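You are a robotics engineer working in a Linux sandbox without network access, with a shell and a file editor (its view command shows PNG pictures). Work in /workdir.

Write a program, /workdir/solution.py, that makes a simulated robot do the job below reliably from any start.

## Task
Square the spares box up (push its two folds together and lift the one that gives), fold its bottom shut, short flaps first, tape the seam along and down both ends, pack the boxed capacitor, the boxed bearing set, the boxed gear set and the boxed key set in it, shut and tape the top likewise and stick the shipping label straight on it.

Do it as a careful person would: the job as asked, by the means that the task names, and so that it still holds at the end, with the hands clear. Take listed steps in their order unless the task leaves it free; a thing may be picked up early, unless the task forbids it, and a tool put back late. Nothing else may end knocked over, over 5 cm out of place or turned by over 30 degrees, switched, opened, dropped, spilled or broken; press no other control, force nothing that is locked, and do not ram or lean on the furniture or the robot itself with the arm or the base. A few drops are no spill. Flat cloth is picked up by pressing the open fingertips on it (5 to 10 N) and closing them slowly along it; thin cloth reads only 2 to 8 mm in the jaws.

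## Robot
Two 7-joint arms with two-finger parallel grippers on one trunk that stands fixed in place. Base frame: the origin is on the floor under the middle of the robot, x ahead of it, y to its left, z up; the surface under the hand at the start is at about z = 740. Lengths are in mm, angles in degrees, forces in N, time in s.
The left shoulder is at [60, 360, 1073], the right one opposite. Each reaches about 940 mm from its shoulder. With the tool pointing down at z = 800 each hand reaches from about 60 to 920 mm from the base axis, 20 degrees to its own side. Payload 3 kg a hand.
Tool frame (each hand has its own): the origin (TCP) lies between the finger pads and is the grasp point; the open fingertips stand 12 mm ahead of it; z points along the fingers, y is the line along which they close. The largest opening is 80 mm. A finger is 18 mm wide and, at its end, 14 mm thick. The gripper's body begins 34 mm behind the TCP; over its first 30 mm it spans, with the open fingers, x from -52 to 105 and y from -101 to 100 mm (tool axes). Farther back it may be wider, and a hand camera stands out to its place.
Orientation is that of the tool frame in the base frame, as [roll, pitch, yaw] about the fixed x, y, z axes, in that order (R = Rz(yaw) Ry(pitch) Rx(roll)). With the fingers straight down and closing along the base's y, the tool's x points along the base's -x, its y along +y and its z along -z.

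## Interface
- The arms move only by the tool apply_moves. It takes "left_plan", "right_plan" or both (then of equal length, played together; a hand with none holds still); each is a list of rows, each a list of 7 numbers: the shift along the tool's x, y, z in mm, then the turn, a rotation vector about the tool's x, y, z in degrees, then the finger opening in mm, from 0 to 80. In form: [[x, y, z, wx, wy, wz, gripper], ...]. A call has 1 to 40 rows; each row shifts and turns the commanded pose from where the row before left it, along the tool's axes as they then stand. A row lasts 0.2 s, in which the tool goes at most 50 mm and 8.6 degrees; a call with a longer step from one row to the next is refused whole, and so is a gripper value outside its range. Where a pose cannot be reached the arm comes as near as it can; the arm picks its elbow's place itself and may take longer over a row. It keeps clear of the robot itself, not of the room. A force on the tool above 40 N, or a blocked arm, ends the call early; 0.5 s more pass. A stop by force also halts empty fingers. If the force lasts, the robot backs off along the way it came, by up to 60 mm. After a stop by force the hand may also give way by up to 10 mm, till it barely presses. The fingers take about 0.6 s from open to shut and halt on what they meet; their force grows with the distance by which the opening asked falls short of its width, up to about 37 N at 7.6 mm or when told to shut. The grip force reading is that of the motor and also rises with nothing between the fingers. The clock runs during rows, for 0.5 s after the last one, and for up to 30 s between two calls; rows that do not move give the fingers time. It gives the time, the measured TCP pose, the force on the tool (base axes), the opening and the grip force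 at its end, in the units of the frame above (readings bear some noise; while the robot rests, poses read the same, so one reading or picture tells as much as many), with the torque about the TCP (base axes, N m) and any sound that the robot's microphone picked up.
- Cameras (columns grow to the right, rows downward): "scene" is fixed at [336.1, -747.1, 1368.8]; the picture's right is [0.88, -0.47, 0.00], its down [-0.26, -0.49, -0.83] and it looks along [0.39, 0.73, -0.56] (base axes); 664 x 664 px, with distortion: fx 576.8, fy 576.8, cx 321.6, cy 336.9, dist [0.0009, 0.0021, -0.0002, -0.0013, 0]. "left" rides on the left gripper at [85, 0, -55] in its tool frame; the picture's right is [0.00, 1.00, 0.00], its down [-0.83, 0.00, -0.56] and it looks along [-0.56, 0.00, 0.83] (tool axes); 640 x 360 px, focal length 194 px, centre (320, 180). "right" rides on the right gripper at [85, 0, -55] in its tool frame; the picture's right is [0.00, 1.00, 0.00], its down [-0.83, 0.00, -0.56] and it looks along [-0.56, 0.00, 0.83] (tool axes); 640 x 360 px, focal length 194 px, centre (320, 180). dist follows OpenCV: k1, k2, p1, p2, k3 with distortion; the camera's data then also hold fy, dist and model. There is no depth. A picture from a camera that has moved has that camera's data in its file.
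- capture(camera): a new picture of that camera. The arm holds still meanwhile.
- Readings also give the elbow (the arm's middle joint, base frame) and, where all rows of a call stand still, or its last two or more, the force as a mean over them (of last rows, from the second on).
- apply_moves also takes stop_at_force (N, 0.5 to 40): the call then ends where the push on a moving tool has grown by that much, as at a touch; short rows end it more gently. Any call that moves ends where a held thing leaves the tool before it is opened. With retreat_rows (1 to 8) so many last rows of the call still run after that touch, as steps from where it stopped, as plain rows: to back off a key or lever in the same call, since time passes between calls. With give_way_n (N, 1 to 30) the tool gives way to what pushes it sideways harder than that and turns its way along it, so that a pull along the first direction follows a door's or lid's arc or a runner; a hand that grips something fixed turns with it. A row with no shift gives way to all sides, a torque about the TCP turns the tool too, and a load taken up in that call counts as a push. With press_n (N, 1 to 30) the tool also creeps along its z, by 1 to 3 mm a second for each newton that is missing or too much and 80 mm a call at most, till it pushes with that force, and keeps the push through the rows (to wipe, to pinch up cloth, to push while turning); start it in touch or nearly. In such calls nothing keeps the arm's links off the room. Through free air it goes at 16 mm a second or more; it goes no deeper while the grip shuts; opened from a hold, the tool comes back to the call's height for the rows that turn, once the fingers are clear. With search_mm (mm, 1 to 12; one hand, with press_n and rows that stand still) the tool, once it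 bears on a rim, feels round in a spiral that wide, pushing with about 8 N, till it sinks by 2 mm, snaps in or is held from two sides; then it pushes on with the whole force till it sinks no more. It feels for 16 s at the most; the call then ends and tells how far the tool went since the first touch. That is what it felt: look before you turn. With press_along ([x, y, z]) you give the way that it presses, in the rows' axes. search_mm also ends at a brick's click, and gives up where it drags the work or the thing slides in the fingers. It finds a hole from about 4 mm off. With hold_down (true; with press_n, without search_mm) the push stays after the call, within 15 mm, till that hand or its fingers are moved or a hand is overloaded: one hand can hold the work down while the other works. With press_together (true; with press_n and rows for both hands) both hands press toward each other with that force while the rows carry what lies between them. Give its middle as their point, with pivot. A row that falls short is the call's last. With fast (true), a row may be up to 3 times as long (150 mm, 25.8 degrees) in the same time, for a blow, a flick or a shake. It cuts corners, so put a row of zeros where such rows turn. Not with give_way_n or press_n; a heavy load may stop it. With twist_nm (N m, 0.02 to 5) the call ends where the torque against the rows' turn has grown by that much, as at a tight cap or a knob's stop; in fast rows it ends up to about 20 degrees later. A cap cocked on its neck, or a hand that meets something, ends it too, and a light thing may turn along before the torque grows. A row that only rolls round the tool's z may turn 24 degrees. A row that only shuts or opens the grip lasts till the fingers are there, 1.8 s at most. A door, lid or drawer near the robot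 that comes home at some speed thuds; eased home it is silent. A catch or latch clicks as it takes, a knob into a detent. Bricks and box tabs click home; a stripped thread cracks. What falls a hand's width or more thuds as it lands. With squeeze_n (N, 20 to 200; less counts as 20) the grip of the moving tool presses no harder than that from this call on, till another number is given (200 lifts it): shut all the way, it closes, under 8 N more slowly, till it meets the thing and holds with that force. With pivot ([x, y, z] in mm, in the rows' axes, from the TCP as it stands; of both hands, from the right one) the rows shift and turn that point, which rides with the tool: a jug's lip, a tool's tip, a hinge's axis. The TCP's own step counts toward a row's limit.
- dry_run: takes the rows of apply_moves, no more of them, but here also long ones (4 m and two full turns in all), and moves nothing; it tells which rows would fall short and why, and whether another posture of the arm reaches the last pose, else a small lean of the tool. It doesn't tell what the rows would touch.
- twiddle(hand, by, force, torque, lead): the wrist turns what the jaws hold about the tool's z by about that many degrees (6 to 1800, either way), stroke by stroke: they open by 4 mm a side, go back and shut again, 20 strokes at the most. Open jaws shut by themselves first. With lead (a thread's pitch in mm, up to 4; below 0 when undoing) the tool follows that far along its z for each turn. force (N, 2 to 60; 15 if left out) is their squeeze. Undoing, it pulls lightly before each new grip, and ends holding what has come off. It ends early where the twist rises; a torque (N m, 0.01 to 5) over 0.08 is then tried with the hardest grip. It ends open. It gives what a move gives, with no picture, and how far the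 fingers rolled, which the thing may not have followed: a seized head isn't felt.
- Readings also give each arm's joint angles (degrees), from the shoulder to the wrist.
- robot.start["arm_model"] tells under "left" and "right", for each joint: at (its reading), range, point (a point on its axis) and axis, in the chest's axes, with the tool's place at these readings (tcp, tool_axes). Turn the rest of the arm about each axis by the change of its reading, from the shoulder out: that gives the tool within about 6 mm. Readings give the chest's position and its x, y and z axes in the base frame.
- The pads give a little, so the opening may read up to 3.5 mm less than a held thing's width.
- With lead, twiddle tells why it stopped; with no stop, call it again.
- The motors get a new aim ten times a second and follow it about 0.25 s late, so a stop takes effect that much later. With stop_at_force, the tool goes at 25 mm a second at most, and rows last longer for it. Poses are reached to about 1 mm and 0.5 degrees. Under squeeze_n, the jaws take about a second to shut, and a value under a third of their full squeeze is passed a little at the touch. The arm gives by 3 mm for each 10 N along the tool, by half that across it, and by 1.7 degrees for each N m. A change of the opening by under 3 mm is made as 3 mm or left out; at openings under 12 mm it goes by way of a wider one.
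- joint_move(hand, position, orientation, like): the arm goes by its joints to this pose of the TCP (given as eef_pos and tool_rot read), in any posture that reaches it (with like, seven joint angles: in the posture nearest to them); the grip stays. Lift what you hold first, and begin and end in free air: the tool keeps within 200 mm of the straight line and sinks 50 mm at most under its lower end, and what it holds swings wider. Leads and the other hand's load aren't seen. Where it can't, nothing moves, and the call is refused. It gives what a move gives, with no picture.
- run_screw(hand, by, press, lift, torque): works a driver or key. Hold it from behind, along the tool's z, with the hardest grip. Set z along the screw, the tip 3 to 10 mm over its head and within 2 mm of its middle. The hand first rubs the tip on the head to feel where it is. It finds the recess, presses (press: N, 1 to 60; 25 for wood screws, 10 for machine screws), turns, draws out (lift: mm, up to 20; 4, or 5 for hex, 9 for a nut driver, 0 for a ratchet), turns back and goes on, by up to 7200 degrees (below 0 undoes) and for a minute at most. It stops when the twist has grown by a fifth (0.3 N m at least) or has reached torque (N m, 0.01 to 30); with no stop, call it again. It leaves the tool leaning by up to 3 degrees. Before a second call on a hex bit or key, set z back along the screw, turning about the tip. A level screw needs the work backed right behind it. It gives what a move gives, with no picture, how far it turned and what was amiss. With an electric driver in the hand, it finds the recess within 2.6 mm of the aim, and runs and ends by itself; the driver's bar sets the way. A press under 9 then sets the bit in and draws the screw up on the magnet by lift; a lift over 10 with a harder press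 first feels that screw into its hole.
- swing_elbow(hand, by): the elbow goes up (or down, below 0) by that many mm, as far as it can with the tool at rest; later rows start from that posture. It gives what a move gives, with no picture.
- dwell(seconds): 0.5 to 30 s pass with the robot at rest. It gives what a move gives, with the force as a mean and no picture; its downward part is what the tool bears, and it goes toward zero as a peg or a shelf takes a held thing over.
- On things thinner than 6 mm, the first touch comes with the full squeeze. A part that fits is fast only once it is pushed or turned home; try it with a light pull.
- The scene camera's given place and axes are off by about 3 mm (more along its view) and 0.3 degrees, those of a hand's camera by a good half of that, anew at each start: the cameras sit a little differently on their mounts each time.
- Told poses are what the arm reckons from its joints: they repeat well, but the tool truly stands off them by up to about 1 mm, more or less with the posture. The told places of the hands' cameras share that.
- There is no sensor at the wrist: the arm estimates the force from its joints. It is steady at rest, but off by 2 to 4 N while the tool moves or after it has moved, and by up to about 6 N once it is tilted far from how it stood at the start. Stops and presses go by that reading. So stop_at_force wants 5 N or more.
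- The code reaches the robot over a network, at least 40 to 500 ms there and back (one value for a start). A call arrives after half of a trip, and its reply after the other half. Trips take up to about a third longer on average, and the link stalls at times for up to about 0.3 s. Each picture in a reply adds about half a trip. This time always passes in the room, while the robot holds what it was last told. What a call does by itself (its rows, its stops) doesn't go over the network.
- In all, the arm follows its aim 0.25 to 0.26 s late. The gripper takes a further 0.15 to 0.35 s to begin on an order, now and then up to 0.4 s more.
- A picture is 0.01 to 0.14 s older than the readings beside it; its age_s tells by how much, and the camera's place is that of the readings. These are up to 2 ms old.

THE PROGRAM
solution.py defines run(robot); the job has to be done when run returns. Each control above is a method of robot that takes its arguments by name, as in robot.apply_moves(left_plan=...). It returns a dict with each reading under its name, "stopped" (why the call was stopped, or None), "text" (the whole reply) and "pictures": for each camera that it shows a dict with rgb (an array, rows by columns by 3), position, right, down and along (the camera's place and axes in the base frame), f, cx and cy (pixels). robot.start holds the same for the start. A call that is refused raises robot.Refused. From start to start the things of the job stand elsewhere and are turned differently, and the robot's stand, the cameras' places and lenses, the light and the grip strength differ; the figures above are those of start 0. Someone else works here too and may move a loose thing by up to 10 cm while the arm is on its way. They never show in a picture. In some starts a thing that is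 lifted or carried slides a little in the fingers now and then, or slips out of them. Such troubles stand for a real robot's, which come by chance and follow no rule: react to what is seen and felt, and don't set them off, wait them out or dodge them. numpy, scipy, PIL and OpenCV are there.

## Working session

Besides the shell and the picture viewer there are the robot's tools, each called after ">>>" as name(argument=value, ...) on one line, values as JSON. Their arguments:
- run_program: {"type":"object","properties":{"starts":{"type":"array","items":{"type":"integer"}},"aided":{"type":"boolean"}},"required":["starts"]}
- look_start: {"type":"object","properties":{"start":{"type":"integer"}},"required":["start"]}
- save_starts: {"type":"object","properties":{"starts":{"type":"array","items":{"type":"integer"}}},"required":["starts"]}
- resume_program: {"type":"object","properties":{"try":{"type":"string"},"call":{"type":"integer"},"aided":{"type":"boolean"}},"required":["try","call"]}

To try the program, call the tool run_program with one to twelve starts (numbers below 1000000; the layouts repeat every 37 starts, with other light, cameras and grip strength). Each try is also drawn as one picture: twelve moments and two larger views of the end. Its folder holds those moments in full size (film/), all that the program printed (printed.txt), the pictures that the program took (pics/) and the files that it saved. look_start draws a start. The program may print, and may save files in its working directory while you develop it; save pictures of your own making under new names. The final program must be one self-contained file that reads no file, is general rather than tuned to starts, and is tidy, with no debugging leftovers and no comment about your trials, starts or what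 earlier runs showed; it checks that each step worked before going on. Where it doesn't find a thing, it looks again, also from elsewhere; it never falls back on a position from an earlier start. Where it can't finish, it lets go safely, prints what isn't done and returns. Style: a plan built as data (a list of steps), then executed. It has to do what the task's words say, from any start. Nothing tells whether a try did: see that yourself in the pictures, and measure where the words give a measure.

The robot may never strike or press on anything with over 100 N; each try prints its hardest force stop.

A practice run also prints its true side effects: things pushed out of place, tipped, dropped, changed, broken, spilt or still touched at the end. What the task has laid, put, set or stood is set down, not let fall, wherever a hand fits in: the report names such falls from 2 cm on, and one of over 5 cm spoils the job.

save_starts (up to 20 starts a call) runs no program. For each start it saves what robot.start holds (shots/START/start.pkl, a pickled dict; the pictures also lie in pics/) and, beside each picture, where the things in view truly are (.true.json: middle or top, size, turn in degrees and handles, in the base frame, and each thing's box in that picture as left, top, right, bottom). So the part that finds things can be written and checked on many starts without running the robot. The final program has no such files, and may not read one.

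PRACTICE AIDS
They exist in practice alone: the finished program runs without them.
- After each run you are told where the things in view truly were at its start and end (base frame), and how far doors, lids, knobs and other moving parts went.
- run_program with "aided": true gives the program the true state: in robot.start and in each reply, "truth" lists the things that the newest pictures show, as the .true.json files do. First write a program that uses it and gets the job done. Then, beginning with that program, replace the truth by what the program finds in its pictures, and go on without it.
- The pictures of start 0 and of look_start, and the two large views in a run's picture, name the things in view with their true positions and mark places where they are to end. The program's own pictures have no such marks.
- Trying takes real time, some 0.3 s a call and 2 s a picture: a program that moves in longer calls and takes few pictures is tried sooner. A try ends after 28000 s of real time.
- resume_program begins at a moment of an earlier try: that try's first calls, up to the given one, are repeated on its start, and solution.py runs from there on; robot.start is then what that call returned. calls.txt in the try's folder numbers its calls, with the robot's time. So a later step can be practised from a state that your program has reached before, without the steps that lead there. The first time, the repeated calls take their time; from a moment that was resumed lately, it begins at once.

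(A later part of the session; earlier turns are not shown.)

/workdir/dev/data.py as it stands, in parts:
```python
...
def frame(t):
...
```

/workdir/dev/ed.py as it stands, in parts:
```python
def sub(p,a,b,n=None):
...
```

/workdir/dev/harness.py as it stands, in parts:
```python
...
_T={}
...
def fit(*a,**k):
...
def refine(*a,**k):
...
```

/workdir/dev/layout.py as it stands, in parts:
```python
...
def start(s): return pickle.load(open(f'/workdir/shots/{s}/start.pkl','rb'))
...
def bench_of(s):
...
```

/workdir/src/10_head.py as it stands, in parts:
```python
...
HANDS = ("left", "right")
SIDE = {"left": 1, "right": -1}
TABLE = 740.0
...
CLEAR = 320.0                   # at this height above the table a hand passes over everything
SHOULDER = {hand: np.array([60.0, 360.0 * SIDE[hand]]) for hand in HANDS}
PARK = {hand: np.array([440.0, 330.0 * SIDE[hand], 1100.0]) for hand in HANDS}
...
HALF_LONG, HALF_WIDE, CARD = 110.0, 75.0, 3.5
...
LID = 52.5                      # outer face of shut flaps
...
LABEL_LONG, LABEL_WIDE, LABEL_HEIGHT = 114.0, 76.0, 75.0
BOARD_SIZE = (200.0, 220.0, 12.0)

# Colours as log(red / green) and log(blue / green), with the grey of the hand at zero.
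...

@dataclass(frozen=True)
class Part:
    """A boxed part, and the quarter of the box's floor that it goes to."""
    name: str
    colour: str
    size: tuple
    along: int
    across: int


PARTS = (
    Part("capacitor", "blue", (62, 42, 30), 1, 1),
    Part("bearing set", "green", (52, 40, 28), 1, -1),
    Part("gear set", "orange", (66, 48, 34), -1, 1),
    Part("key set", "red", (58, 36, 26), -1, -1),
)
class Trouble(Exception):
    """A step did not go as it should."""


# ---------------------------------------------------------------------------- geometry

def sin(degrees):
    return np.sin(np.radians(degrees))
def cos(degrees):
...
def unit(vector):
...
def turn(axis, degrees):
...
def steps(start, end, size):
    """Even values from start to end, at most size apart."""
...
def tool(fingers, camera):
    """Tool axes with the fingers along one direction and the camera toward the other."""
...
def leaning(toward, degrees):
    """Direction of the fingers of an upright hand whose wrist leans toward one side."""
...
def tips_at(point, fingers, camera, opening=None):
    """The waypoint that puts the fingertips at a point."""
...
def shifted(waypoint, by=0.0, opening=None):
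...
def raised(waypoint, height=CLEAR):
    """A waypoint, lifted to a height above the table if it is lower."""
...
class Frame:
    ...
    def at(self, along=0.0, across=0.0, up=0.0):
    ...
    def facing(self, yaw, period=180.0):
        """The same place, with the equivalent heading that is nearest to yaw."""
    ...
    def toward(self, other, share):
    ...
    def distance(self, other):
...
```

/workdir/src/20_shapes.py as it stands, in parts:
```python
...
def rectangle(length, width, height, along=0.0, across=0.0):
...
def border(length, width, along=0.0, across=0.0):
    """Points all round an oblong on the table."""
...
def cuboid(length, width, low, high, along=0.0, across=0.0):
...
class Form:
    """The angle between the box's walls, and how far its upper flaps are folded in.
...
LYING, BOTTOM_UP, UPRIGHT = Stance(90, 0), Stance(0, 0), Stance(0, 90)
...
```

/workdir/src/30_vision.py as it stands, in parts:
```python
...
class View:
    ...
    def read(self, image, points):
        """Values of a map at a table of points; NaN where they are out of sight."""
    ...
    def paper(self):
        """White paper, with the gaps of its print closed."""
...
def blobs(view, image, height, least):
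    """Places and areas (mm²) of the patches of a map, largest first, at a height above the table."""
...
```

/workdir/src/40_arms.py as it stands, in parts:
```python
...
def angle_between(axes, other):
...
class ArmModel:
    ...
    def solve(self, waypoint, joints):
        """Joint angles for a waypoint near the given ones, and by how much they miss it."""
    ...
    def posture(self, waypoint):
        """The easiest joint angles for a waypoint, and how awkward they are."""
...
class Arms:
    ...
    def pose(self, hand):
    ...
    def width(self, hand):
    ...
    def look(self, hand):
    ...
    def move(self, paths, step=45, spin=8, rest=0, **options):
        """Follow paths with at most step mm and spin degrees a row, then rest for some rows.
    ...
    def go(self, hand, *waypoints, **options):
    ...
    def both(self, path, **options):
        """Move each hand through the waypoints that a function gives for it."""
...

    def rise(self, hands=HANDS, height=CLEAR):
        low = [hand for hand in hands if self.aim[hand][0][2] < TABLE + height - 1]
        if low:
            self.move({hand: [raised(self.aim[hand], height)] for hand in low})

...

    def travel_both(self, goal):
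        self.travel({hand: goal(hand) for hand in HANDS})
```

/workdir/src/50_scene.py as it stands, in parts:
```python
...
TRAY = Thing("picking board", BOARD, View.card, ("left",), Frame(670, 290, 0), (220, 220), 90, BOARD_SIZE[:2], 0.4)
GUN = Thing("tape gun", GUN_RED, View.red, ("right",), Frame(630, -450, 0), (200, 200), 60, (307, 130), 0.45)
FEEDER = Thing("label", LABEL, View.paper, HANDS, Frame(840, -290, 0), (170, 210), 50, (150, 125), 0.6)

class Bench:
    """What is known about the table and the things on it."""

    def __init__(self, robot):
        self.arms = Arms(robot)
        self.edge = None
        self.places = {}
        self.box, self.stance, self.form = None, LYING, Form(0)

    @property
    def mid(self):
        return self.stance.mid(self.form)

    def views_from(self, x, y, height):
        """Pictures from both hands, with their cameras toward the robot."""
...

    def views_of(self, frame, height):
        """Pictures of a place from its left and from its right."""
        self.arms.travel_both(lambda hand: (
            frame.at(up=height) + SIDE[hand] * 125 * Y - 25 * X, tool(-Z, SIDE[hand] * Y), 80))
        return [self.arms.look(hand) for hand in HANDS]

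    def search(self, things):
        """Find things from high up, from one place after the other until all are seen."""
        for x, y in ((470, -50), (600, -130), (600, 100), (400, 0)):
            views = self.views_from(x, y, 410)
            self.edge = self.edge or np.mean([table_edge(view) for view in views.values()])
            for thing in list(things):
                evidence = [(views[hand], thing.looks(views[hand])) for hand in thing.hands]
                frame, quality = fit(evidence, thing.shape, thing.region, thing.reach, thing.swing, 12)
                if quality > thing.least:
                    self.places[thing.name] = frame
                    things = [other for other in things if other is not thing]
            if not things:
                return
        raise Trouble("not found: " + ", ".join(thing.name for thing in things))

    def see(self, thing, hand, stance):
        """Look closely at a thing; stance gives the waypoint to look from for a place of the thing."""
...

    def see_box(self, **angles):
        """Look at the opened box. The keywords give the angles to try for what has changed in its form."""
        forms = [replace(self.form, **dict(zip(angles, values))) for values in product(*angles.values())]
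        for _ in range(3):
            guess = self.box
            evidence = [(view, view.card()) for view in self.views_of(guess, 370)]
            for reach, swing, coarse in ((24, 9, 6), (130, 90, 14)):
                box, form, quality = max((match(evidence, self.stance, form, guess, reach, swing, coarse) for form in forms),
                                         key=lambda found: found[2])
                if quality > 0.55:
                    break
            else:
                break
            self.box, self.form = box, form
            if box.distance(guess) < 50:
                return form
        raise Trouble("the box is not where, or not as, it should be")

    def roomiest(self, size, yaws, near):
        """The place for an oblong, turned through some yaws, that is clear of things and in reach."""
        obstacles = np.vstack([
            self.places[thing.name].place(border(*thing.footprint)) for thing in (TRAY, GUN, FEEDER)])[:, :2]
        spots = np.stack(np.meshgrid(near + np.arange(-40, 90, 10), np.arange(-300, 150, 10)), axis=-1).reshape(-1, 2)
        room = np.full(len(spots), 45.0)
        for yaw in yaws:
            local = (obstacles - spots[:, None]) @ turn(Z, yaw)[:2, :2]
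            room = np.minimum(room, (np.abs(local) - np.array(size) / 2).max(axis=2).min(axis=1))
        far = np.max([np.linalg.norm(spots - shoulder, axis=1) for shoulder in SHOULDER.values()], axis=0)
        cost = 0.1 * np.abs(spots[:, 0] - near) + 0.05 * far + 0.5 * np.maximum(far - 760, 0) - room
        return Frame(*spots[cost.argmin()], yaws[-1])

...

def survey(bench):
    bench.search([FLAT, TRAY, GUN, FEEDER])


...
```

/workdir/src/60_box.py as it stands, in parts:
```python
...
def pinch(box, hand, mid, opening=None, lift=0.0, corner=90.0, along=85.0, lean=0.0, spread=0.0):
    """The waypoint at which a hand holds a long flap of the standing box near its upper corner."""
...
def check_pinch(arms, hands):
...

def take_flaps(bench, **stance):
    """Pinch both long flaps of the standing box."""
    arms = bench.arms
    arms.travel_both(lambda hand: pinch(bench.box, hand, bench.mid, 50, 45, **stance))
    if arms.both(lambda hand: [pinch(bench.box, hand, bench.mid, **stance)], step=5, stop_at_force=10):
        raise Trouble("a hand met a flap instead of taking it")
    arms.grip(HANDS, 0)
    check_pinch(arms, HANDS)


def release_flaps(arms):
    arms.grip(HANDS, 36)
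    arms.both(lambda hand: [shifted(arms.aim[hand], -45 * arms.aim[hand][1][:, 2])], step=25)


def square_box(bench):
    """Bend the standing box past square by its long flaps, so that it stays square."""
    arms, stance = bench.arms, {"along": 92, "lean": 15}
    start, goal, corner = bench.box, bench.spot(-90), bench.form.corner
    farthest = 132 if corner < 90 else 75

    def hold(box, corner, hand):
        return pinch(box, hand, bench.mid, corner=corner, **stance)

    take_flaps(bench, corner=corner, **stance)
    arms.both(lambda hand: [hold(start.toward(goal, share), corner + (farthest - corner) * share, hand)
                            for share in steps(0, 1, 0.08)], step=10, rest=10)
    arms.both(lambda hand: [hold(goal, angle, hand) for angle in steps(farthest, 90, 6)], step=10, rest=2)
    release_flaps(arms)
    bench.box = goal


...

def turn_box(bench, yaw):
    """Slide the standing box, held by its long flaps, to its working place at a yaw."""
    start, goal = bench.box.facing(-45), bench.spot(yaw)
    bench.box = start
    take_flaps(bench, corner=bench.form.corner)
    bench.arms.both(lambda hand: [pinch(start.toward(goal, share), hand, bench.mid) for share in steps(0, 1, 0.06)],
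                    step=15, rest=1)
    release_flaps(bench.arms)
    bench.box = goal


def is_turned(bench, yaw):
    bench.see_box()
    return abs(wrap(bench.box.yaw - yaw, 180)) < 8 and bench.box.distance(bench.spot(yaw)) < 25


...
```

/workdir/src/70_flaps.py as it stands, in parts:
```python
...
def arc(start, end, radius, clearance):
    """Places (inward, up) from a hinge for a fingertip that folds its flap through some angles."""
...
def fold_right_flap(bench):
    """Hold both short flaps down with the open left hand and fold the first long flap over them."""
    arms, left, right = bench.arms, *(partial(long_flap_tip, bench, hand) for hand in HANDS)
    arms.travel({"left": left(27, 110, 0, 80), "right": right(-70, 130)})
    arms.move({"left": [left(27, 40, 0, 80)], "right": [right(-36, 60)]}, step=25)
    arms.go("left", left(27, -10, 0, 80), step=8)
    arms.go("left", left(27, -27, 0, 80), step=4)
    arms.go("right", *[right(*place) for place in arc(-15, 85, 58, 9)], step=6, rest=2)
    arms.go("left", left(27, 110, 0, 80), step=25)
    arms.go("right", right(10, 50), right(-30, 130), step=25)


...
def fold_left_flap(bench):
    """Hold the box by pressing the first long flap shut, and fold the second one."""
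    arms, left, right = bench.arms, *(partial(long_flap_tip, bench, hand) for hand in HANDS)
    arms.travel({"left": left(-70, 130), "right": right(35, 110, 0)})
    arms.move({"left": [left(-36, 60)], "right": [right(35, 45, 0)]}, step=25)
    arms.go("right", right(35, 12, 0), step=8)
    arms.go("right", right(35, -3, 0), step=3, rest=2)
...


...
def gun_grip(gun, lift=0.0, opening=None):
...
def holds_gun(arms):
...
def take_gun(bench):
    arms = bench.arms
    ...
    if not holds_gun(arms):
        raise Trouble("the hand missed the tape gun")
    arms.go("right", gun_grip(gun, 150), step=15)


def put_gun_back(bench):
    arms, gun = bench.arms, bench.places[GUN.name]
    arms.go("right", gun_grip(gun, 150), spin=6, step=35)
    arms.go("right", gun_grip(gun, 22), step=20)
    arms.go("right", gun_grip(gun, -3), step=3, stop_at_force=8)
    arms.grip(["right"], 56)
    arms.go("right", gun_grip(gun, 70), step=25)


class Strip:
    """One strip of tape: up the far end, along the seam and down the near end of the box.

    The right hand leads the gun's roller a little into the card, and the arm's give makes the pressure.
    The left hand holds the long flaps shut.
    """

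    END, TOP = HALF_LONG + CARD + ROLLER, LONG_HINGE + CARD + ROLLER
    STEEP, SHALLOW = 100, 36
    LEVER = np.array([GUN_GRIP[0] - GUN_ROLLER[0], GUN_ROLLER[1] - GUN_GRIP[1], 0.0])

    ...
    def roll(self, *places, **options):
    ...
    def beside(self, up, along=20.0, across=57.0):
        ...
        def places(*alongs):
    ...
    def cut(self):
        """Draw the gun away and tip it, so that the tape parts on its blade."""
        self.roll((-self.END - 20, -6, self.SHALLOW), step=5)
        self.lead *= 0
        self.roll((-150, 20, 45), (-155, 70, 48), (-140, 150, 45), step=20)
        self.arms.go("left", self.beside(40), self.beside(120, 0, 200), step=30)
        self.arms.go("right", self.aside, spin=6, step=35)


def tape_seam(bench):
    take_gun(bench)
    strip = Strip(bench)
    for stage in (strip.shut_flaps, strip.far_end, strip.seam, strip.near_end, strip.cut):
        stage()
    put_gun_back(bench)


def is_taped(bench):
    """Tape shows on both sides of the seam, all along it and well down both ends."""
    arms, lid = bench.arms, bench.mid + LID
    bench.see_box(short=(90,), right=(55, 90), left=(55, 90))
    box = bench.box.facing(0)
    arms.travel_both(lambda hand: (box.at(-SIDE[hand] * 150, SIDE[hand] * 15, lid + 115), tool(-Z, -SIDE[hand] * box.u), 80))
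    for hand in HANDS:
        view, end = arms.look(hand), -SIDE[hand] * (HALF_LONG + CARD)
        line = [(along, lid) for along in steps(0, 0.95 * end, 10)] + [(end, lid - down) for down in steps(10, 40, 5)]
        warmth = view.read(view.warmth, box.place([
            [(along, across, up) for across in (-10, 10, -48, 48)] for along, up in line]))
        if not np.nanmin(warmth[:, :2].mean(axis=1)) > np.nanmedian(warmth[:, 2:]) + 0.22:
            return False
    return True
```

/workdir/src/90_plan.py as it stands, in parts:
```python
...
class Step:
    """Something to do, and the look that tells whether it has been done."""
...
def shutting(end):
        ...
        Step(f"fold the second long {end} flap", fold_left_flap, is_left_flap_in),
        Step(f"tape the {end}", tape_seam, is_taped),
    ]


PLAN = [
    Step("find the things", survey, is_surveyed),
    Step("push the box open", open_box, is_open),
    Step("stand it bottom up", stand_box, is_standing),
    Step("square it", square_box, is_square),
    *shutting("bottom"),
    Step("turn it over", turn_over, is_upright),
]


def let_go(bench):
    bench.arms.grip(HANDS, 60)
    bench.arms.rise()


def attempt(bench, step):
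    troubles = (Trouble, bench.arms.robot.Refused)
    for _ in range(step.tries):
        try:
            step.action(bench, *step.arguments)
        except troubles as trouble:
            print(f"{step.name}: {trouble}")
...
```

View /workdir/v/a.png

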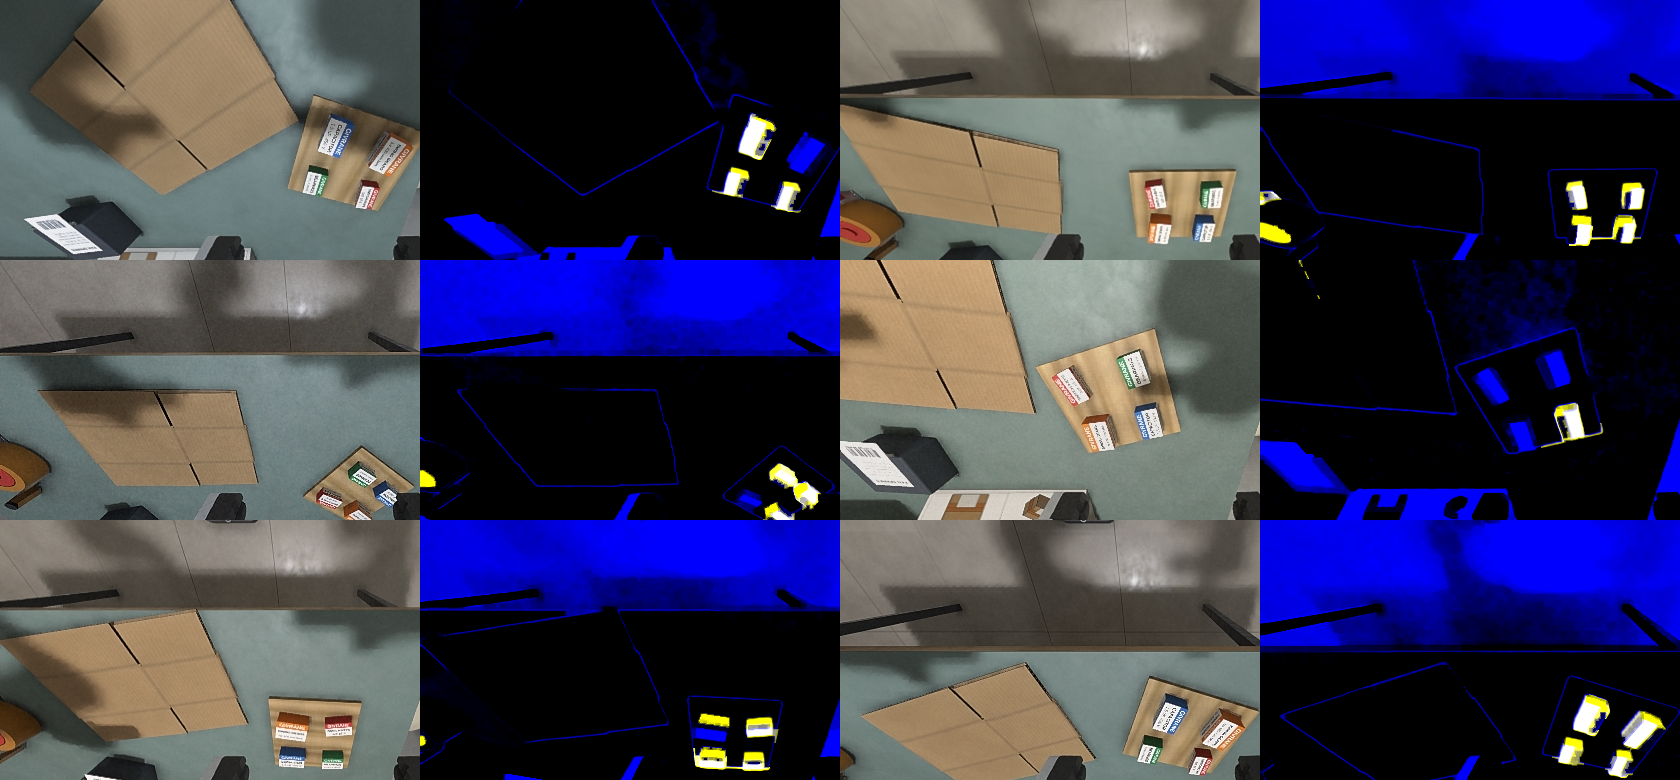

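```bash
cd /workdir && cat > src/80_pack.py <<'E'
# ---------------------------------------------------------------------------- packing

def open_wide(bench):
    """Slide the box near the parts and bend its long flaps outward, out of the hand's way."""
    arms = bench.arms
    goal = slide_box(bench, bench.packing_spot())
    for first, last, rest in ((0, 62, 12), (62, 38, 1)):
        arms.both(lambda hand: [pinch(goal, hand, bench.mid, spread=angle) for angle in steps(first, last, 5)],
                  step=7, rest=rest)
    release_flaps(arms)


def is_wide_open(bench):
    form = bench.see_box(right=(-35, 0), left=(-35, 0))
    return max(form.right, form.left) < -27


def part_grip(bench, carton, place):
    """The waypoint that holds a carton by its upper edges near one end, leaning as far as the reach demands."""
    arms, (length, _, height) = bench.arms, carton.size
    inward = unit(np.r_[SHOULDER["left"], TABLE] - place.at())
    options = []
    for camera, lean in product((place.u, -place.u), (0, 7, 14, 21)):
        axes = turn(np.cross(Z, inward), lean) @ tool(leaning(-camera, 5), camera)
        grip = tips_at(place.at(up=carton.foot + height - 10) + camera * (length / 2 - 10), axes[:, 2], axes[:, 0])
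        options.append((arms.models["left"].posture(grip)[1] + lean / 3 + angle_between(arms.aim["left"][1], axes) / 30, grip))
    return min(options, key=lambda option: option[0])[1]


def holds_part(arms, carton):
    return abs(arms.width("left") - carton.size[1] + 1) < 4


def take_part(bench, part):
    """Returns the carton, and the waypoint at which it was taken."""
    arms = bench.arms
    arms.travel({"right": parked("right")})
    carton, place = bench.see_part(part, lambda carton, place: shifted(part_grip(bench, carton, place), 120 * Z, 80))
    grip = part_grip(bench, carton, place)
    arms.go("left", shifted(grip, 35 * Z, min(80, carton.size[1] + 24)), step=25)
    if arms.go("left", grip, step=5, stop_at_force=8):
        raise Trouble(f"the hand met the {part.name} instead of taking it")
    arms.grip(["left"], 0, squeeze_n=20)
    if not holds_part(arms, carton):
        raise Trouble(f"the hand missed the {part.name}")
    arms.go("left", shifted(grip, 60 * Z), step=15)
    return carton, grip


def lower_part(bench, part, carton):
    """Go down the middle of the box, tip the hand toward the part's quarter and set the part down there."""
    arms, box = bench.arms, bench.box.facing(PACKING_YAW)
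    camera = -part.across * box.v

    def slot(up, tipped=0.0, across=8.0):
        axes = turn(box.v, -part.along * 14 * tipped) @ tool(leaning(-camera, 5), camera)
        return box.at(part.along * 17 * tipped, part.across * across, up), axes, None

    way_in = [slot(225), slot(120), slot(105, 0.5), slot(90, 1), slot(75, 1, 13)]
    arms.travel({"left": way_in[0]})
    if not holds_part(arms, carton):
        raise Trouble(f"the {part.name} has left the hand")
    if arms.go("left", *way_in[1:], step=5, spin=2, stop_at_force=9):
        raise Trouble("the hand met the box on its way in")
    arms.go("left", slot(62, 1, 16), slot(51, 1, 16), step=2, stop_at_force=5)
    arms.grip(["left"], carton.size[1] + 9, squeeze_n=200)
    arms.go("left", *way_in[:0:-1], step=6)
    arms.go("left", way_in[0], step=20)


def pack(bench, part):
    arms = bench.arms
    carton, grip = take_part(bench, part)
    try:
        bench.watch_box("right")
        lower_part(bench, part, carton)
    except TROUBLES:
        if holds_part(arms, carton):
            arms.travel({"left": shifted(grip, 40 * Z)})
            set_down(arms, "left", grip, carton.size[1] + 20)
        raise


def is_packed(bench, part):
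    bench.see_box()
    for view in bench.views:
        for blob in blobs(view, view.tinted(part.colour), 30, 100):
            along, across, _ = np.abs(bench.box.local(blob))
            if along < HALF_LONG and across < HALF_WIDE + 10:
                return True
    return False


E
cat > src/85_label.py <<'E'
# ---------------------------------------------------------------------------- labelling

def label_grip(frame, along, across, up, pitch, opening=None):
    """The waypoint of the right hand, pointing along a frame and down, with its jaws one above the other."""
    return frame.at(along, across, up), tool(frame.u * cos(pitch) - Z * sin(pitch), frame.v), opening


def holds_label(bench):
    return bench.label_taken and bench.arms.aim["right"][2] == 0 and bench.arms.width("right") < 2


def take_label(bench):
    """Pinch the end of the label that juts from the feeder, and peel it off upward."""
    arms = bench.arms
    arms.travel({"left": parked("left")})
    label = bench.see(FEEDER, "right", lambda label: (label.at(-60, 40, 215), tool(-Z, label.v), 80))

    def grip(back, up, opening=None):
        return label_grip(label, 9 - LABEL_LONG / 2 - back, 0, LABEL_HEIGHT + up, 34, opening)

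    arms.go("right", grip(40, 130, 30), grip(28, 50), step=25)
    if arms.go("right", grip(26, 18), grip(0, 0), step=5, stop_at_force=8):
        raise Trouble("the hand met something at the feeder")
    arms.go("right", grip(0, 0, 20), grip(0, 3, 14), grip(0, 8, 8), grip(0, 14, 0), grip(0, 17), step=3, rest=4)
    arms.go("right", grip(0, 70), step=5)
    arms.go("right", grip(30, 150), step=12)
    bench.label_taken = True


def lay_label(bench):
    """Let the label's free end down on the lid, hold it there and draw the fingers off the other end."""
    arms, box, lid = bench.arms, bench.box.facing(0), bench.mid + LID + 2

    def right(along, up, pitch, opening=None):
        return label_grip(box, along, LABEL_ACROSS, lid + up, pitch, opening)

    def left(along, up, across=LABEL_ACROSS + 10):
        return tips_at(box.at(along, across, lid + up), leaning(unit(box.u + 3.3 * box.v), 31), box.v, 0)

    arms.travel({"left": left(45, 110, 110)})
    arms.go("right", raised(right(-7, 0, 42), lid + 150), right(-7, 105, 42), step=25)
    arms.go("right", right(-7, 88, 42), right(-9, 78, 42), right(-22, 65, 42), right(-32, 50, 45), right(-38, 35, 48), step=3)
    arms.go("left", left(48, 60, 60), left(43, 20), step=20)
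    arms.go("left", left(43, -5), step=3, rest=1)
    arms.grip(["right"], 12)
    arms.go("right", right(-47, 42, 48), right(-64, 56, 48), step=2)
    arms.go("right", right(-110, 110, 48), step=15)
    arms.travel({"right": parked("right")})
    for along in (0, -43):
        arms.go("left", shifted(arms.aim["left"], 20 * Z), left(along, 15), step=15)
        arms.go("left", left(along, -5), step=4, rest=1)
    arms.go("left", shifted(arms.aim["left"], 40 * Z), step=10)


def stick_label(bench):
    if not holds_label(bench):
        take_label(bench)
    bench.watch_box("left")
    lay_label(bench)


def is_labelled(bench):
    """The label lies wholly on the lid, and straight."""
    bench.see_box()
    box, shape = bench.box.facing(0), [rectangle(LABEL_LONG, LABEL_WIDE, bench.mid + LID)]
    evidence = [(view, view.paper()) for view in bench.views]
    label, quality = fit(evidence, shape, box, (70, 70), 45)
    label = refine(evidence, lambda: shape, label)[0]
    along, across, _ = np.abs(box.local(label.place(shape[0]))).max(axis=0)
    return quality > 0.5 and abs(label.yaw - box.yaw) < 8 and along < HALF_LONG + 6 and across < HALF_WIDE + 6


E
PYTHONPATH=dev python3 - <<'E'
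from ed import *
sub('10_head.py','''BOARD_SIZE = (200.0, 220.0, 12.0)
''','''LABEL_ACROSS = -32.0            # the label goes on the front flap, as the leaflet shows
BOARD_SIZE = (200.0, 220.0, 12.0)
PACKING_YAW = -30.0
''')
sub('10_head.py','''    """A step did not go as it should."""
''','''    """A step did not go as it should."""


class Refusal(Trouble):
    """The robot would not make a move."""
''')
sub('10_head.py','''@dataclass(frozen=True)
class Frame:''','''def parked(hand):
    return PARK[hand], tool(-Z, SIDE[hand] * Y), None


@dataclass(frozen=True)
class Frame:''')
sub('80_pack.py','except TROUBLES','except Trouble')
cut('40_arms.py','    def rise(self','    def travel_both','''    def over(self, hand, waypoint, height=CLEAR):
        """A waypoint, lifted to a height and drawn in toward the shoulder if it would be out of reach there."""
        position, axes, opening = raised(waypoint, height)
        wrist = position - 210 * axes[:, 2] - (*SHOULDER[hand], 1073)
        excess = np.linalg.norm(wrist[:2]) - 85 - np.sqrt(690 ** 2 - wrist[2] ** 2)
        return position - max(0, excess) * unit(wrist * (1, 1, 0)), axes, opening

    def rise(self, hands=HANDS):
        low = [hand for hand in hands if self.aim[hand][0][2] < TABLE + CLEAR - 1]
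        if low:
            self.move({hand: [self.over(hand, self.aim[hand])] for hand in low})

    def swing(self, hand, waypoint, like):
        position, axes, _ = waypoint
        try:
            self.reply = self.robot.joint_move(
                hand=hand, position=position.tolist(), like=self.models[hand].solve(waypoint, like)[0].tolist(),
                orientation=Rotation.from_matrix(axes).as_euler("xyz", degrees=True).tolist())
        except self.robot.Refused as refusal:
            raise Refusal(f"the {hand} arm cannot swing round ({refusal})") from None
        arrived = not self.reply["stopped"]
        self.aim[hand] = (*((position, axes) if arrived else self.pose(hand)), self.aim[hand][2])
        if not arrived:
            raise Trouble(f"the {hand} arm stopped ({self.reply['stopped']})")

    def travel(self, goals):
        """Take hands up, over everything on the table and down to their goals."""
        for hand, goal in goals.items():
            joints, _ = self.models[hand].posture(goal)
            if np.abs(joints - self.joints(hand)).max() > 110 or angle_between(self.aim[hand][1], goal[1]) > 120:
                self.rise(goals)
                try:
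                    self.swing(hand, self.over(hand, shifted(goal, SIDE[hand] * 70 * Y - 40 * X)), joints)
                except Refusal:
                    self.move({name: [(PARK[name], *self.aim[name][1:])] for name in goals})
                    self.swing(hand, (PARK[hand], *goal[1:]), joints)
        self.move({hand: [self.over(hand, self.aim[hand]), self.over(hand, goal), goal] for hand, goal in goals.items()})
        self.aim.update({hand: (self.pose(hand)[0], *self.aim[hand][1:]) for hand in goals})

''')
s=open('src/40_arms.py').read().rstrip('\n')+'''


def set_down(arms, hand, grip, opening):
    """Lower a held thing to where the hand took it, let go of it and lift the hand clear."""
    arms.go(hand, shifted(grip, 22 * Z), step=20)
    arms.go(hand, shifted(grip, -3 * Z), step=3, stop_at_force=8)
    arms.grip([hand], opening, squeeze_n=200)
    arms.go(hand, shifted(grip, 70 * Z), step=25)


'''
open('src/40_arms.py','w').write(s)

# scene
sub('50_scene.py','''

class Bench:''','''

@dataclass(frozen=True)
class Carton:
    """How a boxed part lies: its length, width and height so, and the height of what it lies on."""
    size: tuple
    foot: float

    @property
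    def shape(self):
        return cuboid(*self.size[:2], self.foot, self.foot + self.size[2])


class Bench:''')
sub('50_scene.py','''        self.box, self.stance, self.form = None, LYING, Form(0)
''','''        self.box, self.stance, self.form = None, LYING, Form(0)
        self.views = []
        self.gun_home = None
        self.label_taken = False
''')
cut('50_scene.py','    def views_of(','    def search(','''    def views_of(self, frame, height, hands=HANDS):
        """Pictures of a place from its left and from its right."""
        self.arms.travel({hand: (frame.at(up=height) + SIDE[hand] * 125 * Y - 25 * X, tool(-Z, SIDE[hand] * Y), 80)
                          for hand in hands})
        self.views = [self.arms.look(hand) for hand in hands]
        return self.views

''')
sub('50_scene.py','def see_box(self, **angles):','def see_box(self, hands=HANDS, **angles):')
sub('50_scene.py','self.views_of(guess, 370)]','self.views_of(guess, 370, hands)]')
cut('50_scene.py','    def roomiest(','def survey','''    def watch_box(self, hand):
        """See with one hand whether the box is still where it was, and park that hand."""
        box, form = self.box, self.form
        self.see_box([hand])
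        self.form = form
        if self.box.distance(box) < 9 and abs(self.box.yaw - box.yaw) < 4:
            self.box = box
        self.arms.travel({hand: parked(hand)})

    def roomiest(self, size, yaws, near, hands=HANDS, reach=760, keep_free=()):
        """The place for an oblong, turned through some yaws, that is clear of things and in reach of some hands."""
        obstacles = np.vstack([self.places[thing.name].place(border(*thing.footprint))
                               for thing in (TRAY, GUN, FEEDER)] + list(keep_free))[:, :2]
        spots = np.stack(np.meshgrid(near + np.arange(-40, 90, 10), np.arange(-300, 150, 10)), axis=-1).reshape(-1, 2)
        room = np.full(len(spots), 45.0)
        for yaw in yaws:
            local = (obstacles - spots[:, None]) @ turn(Z, yaw)[:2, :2]
            room = np.minimum(room, (np.abs(local) - np.array(size) / 2).max(axis=2).min(axis=1))
        far = np.max([np.linalg.norm(spots - SHOULDER[hand], axis=1) for hand in hands], axis=0)
        cost = 0.1 * np.abs(spots[:, 0] - near) + 0.05 * far + 0.5 * np.maximum(far - reach, 0) - room
        return Frame(*spots[cost.argmin()], yaws[-1])

    def spot(self, yaw):
        """Where the standing box has room for the work on it, at a yaw."""
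        x = max(self.edge + 18 + (HALF_LONG * abs(cos(yaw)) + HALF_WIDE * abs(sin(yaw))), 520 + 30 * abs(cos(yaw)))
        near = max(self.edge + 125, 550)
        if self.stance == UPRIGHT and yaw == 0:
            peeling = self.places[FEEDER.name].place(border(180, 145, -140, 42))
            return Frame(x, self.roomiest((250, 190), [-45, 0], near, keep_free=[peeling]).y, yaw)
        return Frame(x, self.roomiest((290, 370), [0], near).y, yaw)

    def packing_spot(self):
        return self.roomiest((227, 170), [-60, 0, PACKING_YAW], max(self.edge + 130, 540), ["left"], 640)


''')

# box
cut('60_box.py','def take_flaps','def release_flaps','''def take_flaps(bench, **stance):
    """Pinch both long flaps of the standing box."""
    arms, spread = bench.arms, {"left": -bench.form.left, "right": -bench.form.right}

    def hold(hand, opening=None, lift=0.0):
        return pinch(bench.box, hand, bench.mid, opening, lift, bench.form.corner, spread=max(0, spread[hand]), **stance)

    arms.travel_both(lambda hand: hold(hand, 50, 45))
    if arms.both(lambda hand: [hold(hand)], step=5, stop_at_force=10):
        raise Trouble("a hand met a flap instead of taking it")
    arms.grip(HANDS, 0)
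    check_pinch(arms, HANDS)


''')
sub('60_box.py','take_flaps(bench, corner=corner, **stance)','take_flaps(bench, **stance)')
sub('60_box.py','arms.grip(HANDS, 36)','arms.grip(HANDS, 44)')
cut('60_box.py','def turn_box','def is_turned','''def slide_box(bench, goal):
    """Take the standing box by its long flaps, set these upright and slide the box to a place."""
    arms = bench.arms
    bench.box = start = bench.box.facing(-45)
    take_flaps(bench)
    arms.both(lambda hand: [pinch(start, hand, bench.mid, corner=bench.form.corner)], step=7, spin=5)
    arms.both(lambda hand: [pinch(start.toward(goal, share), hand, bench.mid) for share in steps(0, 1, 0.06)],
              step=15, rest=1)
    bench.box = goal
    return goal


def turn_box(bench, yaw):
    slide_box(bench, bench.spot(yaw))
    release_flaps(bench.arms)


''')
sub('60_box.py','''    bench.see_box()
    return abs(wrap''','''    bench.see_box(right=(0, -20), left=(0, -20))
    return abs(wrap''')

# flaps
sub('70_flaps.py','right(-36, 60)]','right(-50, 58)]'); sub('70_flaps.py','left(-36, 60)]','left(-50, 58)]')
sub('70_flaps.py','arc(-15, 85, 58, 9)','arc(-25, 85, 58, 9)')
cut('70_flaps.py','def put_gun_back','class Strip','''def put_gun_back(bench):
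    arms, home = bench.arms, bench.gun_home
    arms.go("right", gun_grip(home, 150), spin=6, step=35)
    set_down(arms, "right", gun_grip(home), 56)
    bench.places[GUN.name], bench.gun_home = home, None


def return_gun(bench):
    """Fetch the tape gun if it has slipped from the hand on its way."""
    if bench.gun_home:
        take_gun(bench)
        put_gun_back(bench)


def is_gun_back(bench):
    return bench.gun_home is None


''')
sub('70_flaps.py','''        raise Trouble("the hand missed the tape gun")
''','''        raise Trouble("the hand missed the tape gun")
    bench.gun_home = bench.gun_home or gun
''')
cut('70_flaps.py','        self.lead *= 0\n','def is_taped','''        self.lead *= 0
        self.roll((-150, 20, 45), (-155, 70, 48), step=20)

    def withdraw(self):
        arms = self.arms
        position, axes, _ = arms.aim["right"]
        low = self.mid + 140 - self.box.local(position + axes @ self.LEVER)[2]
        arms.go("right", shifted(arms.aim["right"], max(0, low) * Z), step=25)
        arms.go("left", shifted(arms.aim["left"], 45 * Z), self.beside(120, 0, 200), step=30)
        arms.go("right", self.aside, spin=6, step=35)


def tape_seam(bench):
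    strip = Strip(bench)
    take_gun(bench)
    try:
        for stage in (strip.shut_flaps, strip.far_end, strip.seam, strip.near_end, strip.cut):
            stage()
    finally:
        strip.withdraw()
        if holds_gun(bench.arms):
            put_gun_back(bench)


''')
cut('90_plan.py','        Step(f"tape the {end}"','def let_go','''        Step(f"tape the {end}", tape_seam, is_taped),
        Step("put the tape gun back", return_gun, is_gun_back),
    ]


PLAN = [
    Step("find the things", survey, is_surveyed),
    Step("push the box open", open_box, is_open),
    Step("stand it bottom up", stand_box, is_standing),
    Step("square it", square_box, is_square),
    *shutting("bottom"),
    Step("turn it over", turn_over, is_upright),
    Step("open it wide", open_wide, is_wide_open),
    *[Step(f"pack the {part.name}", pack, is_packed, (part,), 4) for part in PARTS],
    Step("turn the box crosswise", turn_box, is_turned, (-90,)),
    *shutting("top"),
    Step("stick the label on", stick_label, is_labelled),
]


''')
sub('90_plan.py','''    troubles = (Trouble, bench.arms.robot.Refused)
''','')
sub('90_plan.py','except troubles','except Trouble')
E
cat > dev/x.py <<'E'
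def collect(bench):
    arms=bench.arms
    bench.views_from(470,-50,410)
    b=_T['picking board']; arms.travel({'left':(np.array([*b['centre'][:2],1020.])-X*60,tool(-Z,-X),80)}); arms.look('left')
    for part in PARTS:
        t=_T['boxed '+part.name]; g=part_grip(bench,Carton(part.size,12),Frame(*t['centre'][:2],t['yaw']))
        arms.travel({'left':shifted(g,120*Z,80)}); arms.look('left')
    t=_T['shipping label']; label=Frame(*t['centre'][:2],t['yaw']+90)
    arms.travel({'right':(label.at(-60,40,215),tool(-Z,label.v),80)}); arms.look('right')
PLAN[0]=Step("collect",collect,lambda b:True)
E
sed -i 's/for k,v in bench.__dict__.items() if k!=.arms./for k,v in bench.__dict__.items() if k not in("arms","views")/' dev/harness.py
dev/build.sh dev 1 1 - - dev/x.py
python3 - <<'E'
import sys; sys.path.insert(0,'/workdir/dev'); from layout import *
for s in range(37):
    b=bench_of(s); b.stance=BOTTOM_UP; a0=b.spot(-90); a1=b.spot(0); b.stance=UPRIGHT; p=b.packing_spot(); a2=b.spot(0)
    worst=0
    for part in PARTS:
        cam=-part.across*p.v
        for tip,up in((0,225),(1,51)):
            w=(p.at(part.along*17*tip,part.across*16,up),turn(p.v,-part.along*14*tip)@tool(leaning(-cam,5),cam),None)
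            j,c=b.arms.models['left'].posture(w)
            if c>worst: worst,jw=c,j
    print(s,int(b.edge),*[np.array(astuple(f))[:2].astype(int) for f in(a0,a1,p,a2)],round(worst,1),jw.round().astype(int))
E
```

```text
0 385 [520 -90] [550 -90] [540 -20] [550 -10] 1.3 [ 47  39 -12 105  18  52  84]
1 485 [578 -20] [613 -20] [615  80] [613  70] 1.0 [ 31  41  -7 101  10  54  78]
2 485 [ 578 -150] [ 613 -150] [575 -90] [613 -70] 1.8 [ 50  50 -15  85  21  61  87]
3 385 [520 -80] [550 -80] [540  20] [550   0] 1.1 [ 42  36 -10 110  15  49  82]
4 385 [520 -30] [550 -30] [540  70] [550   0] 0.9 [ 28  31   3 128  23   8  67]
5 385 [520  50] [550  50] [540  60] [550 140] 0.9 [ 30  31   2 127  24   8  68]
6 485 [578 -60] [613 -60] [575   0] [613 -10] 1.2 [ 42  41 -11 100  16  54  83]
7 485 [578 -30] [613 -30] [615 100] [613 120] 0.9 [ 29  39  -7 103   9  53  77]
8 385 [520 -30] [550 -30] [540  70] [550  70] 0.9 [ 28  31   3 128  23   8  67]
9 385 [ 520 -140] [ 550 -140] [540 -10] [550 -40] 1.2 [ 46  38 -12 106  17  51  84]
10 485 [578 -30] [613 -30] [615  60] [613   0] 1.0 [33 42 -8 99 11 55 79]
11 485 [578 -80] [613 -80] [585   0] [613   0] 1.3 [ 41  42 -11  98  16  55  83]
12 485 [578   0] [613   0] [615 130] [613   0] 0.8 [ 26  38  -6 106   8  52  75]
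13 335 [ 520 -150] [ 550 -150] [510 -80] [550 -50] 1.6 [ 56  41 -16 101  23  54  87]
14 485 [ 578 -180] [ 613 -180] [575 -50] [613 -80] 1.5 [ 47  46 -13  92  19  58  85]
15 385 [520   0] [550   0] [540 120] [550 140] 0.8 [ 24  29   4 132  31   7  56]
16 435 [528 -10] [563 -10] [565  50] [563  20] 1.0 [ 37  36  -9 109  13  50  80]
17 535 [628 -90] [663 -90] [625 -10] [663 -10] 1.5 [ 39  49 -10  86  15  61  83]
18 385 [ 520 -210] [ 550 -210] [ 500 -140] [ 550 -100] 2.1 [ 63  47 -20  92  28  59  90]
19 435 [528   0] [563   0] [565  90] [563  40] 0.9 [ 29  32   0 125  29  11  60]
20 435 [528 -30] [563 -30] [565  30] [563   0] 1.1 [ 39  38  -9 106  14  51  81]
21 385 [ 520 -180] [ 550 -180] [ 500 -110] [ 550 -120] 1.9 [ 60  44 -18  98  26  56  89]
22 435 [ 528 -120] [ 563 -120] [525 -80] [563 -80] 1.7 [ 55  43 -16  98  23  55  87]
23 335 [ 520 -150] [ 550 -150] [ 500 -120] [ 550 -130] 2.0 [ 61  45 -19  96  26  57  89]
24 435 [528   0] [563   0] [565  60] [563 130] 0.9 [ 36  36  -8 110  13  49  80]
25 435 [528 -70] [563 -70] [565 -10] [563   0] 1.3 [ 44  41 -11 101  17  54  83]
26 385 [ 520 -120] [ 550 -120] [500 100] [550  20] 0.9 [ 27  26   6 137  34   4  57]
27 435 [ 528 -130] [ 563 -130] [565 -30] [563 -40] 1.4 [ 46  43 -12  98  18  55  84]
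28 485 [578 -50] [613 -50] [615  50] [613   0] 1.1 [34 42 -8 97 12 55 80]
29 485 [578 -50] [613 -50] [605  50] [613  10] 1.1 [ 35  41  -8 100  12  54  80]
30 485 [578 -30] [613 -30] [605  30] [613  30] 1.2 [37 43 -9 97 13 55 81]
31 535 [ 628 -160] [ 663 -160] [625 -80] [663 -90] 2.0 [ 44  56 -13  72  19  67  87]
32 435 [ 528 -100] [ 563 -100] [565   0] [563  10] 1.2 [ 43  40 -11 102  16  53  83]
33 485 [ 578 -240] [ 613 -240] [ 575 -150] [ 613 -160] 2.4 [ 54  58 -18  70  25  68  91]
34 385 [ 520 -160] [ 550 -160] [540 -60] [550 -70] 1.5 [ 51  43 -14  98  21  55  86]
35 485 [ 578 -160] [ 613 -160] [575 -20] [613 -50] 1.3 [ 44  43 -12  97  17  56  84]
36 385 [ 520 -110] [ 550 -110] [540  10] [550   0] 1.1 [ 43  36 -10 109  16  50  83]
```

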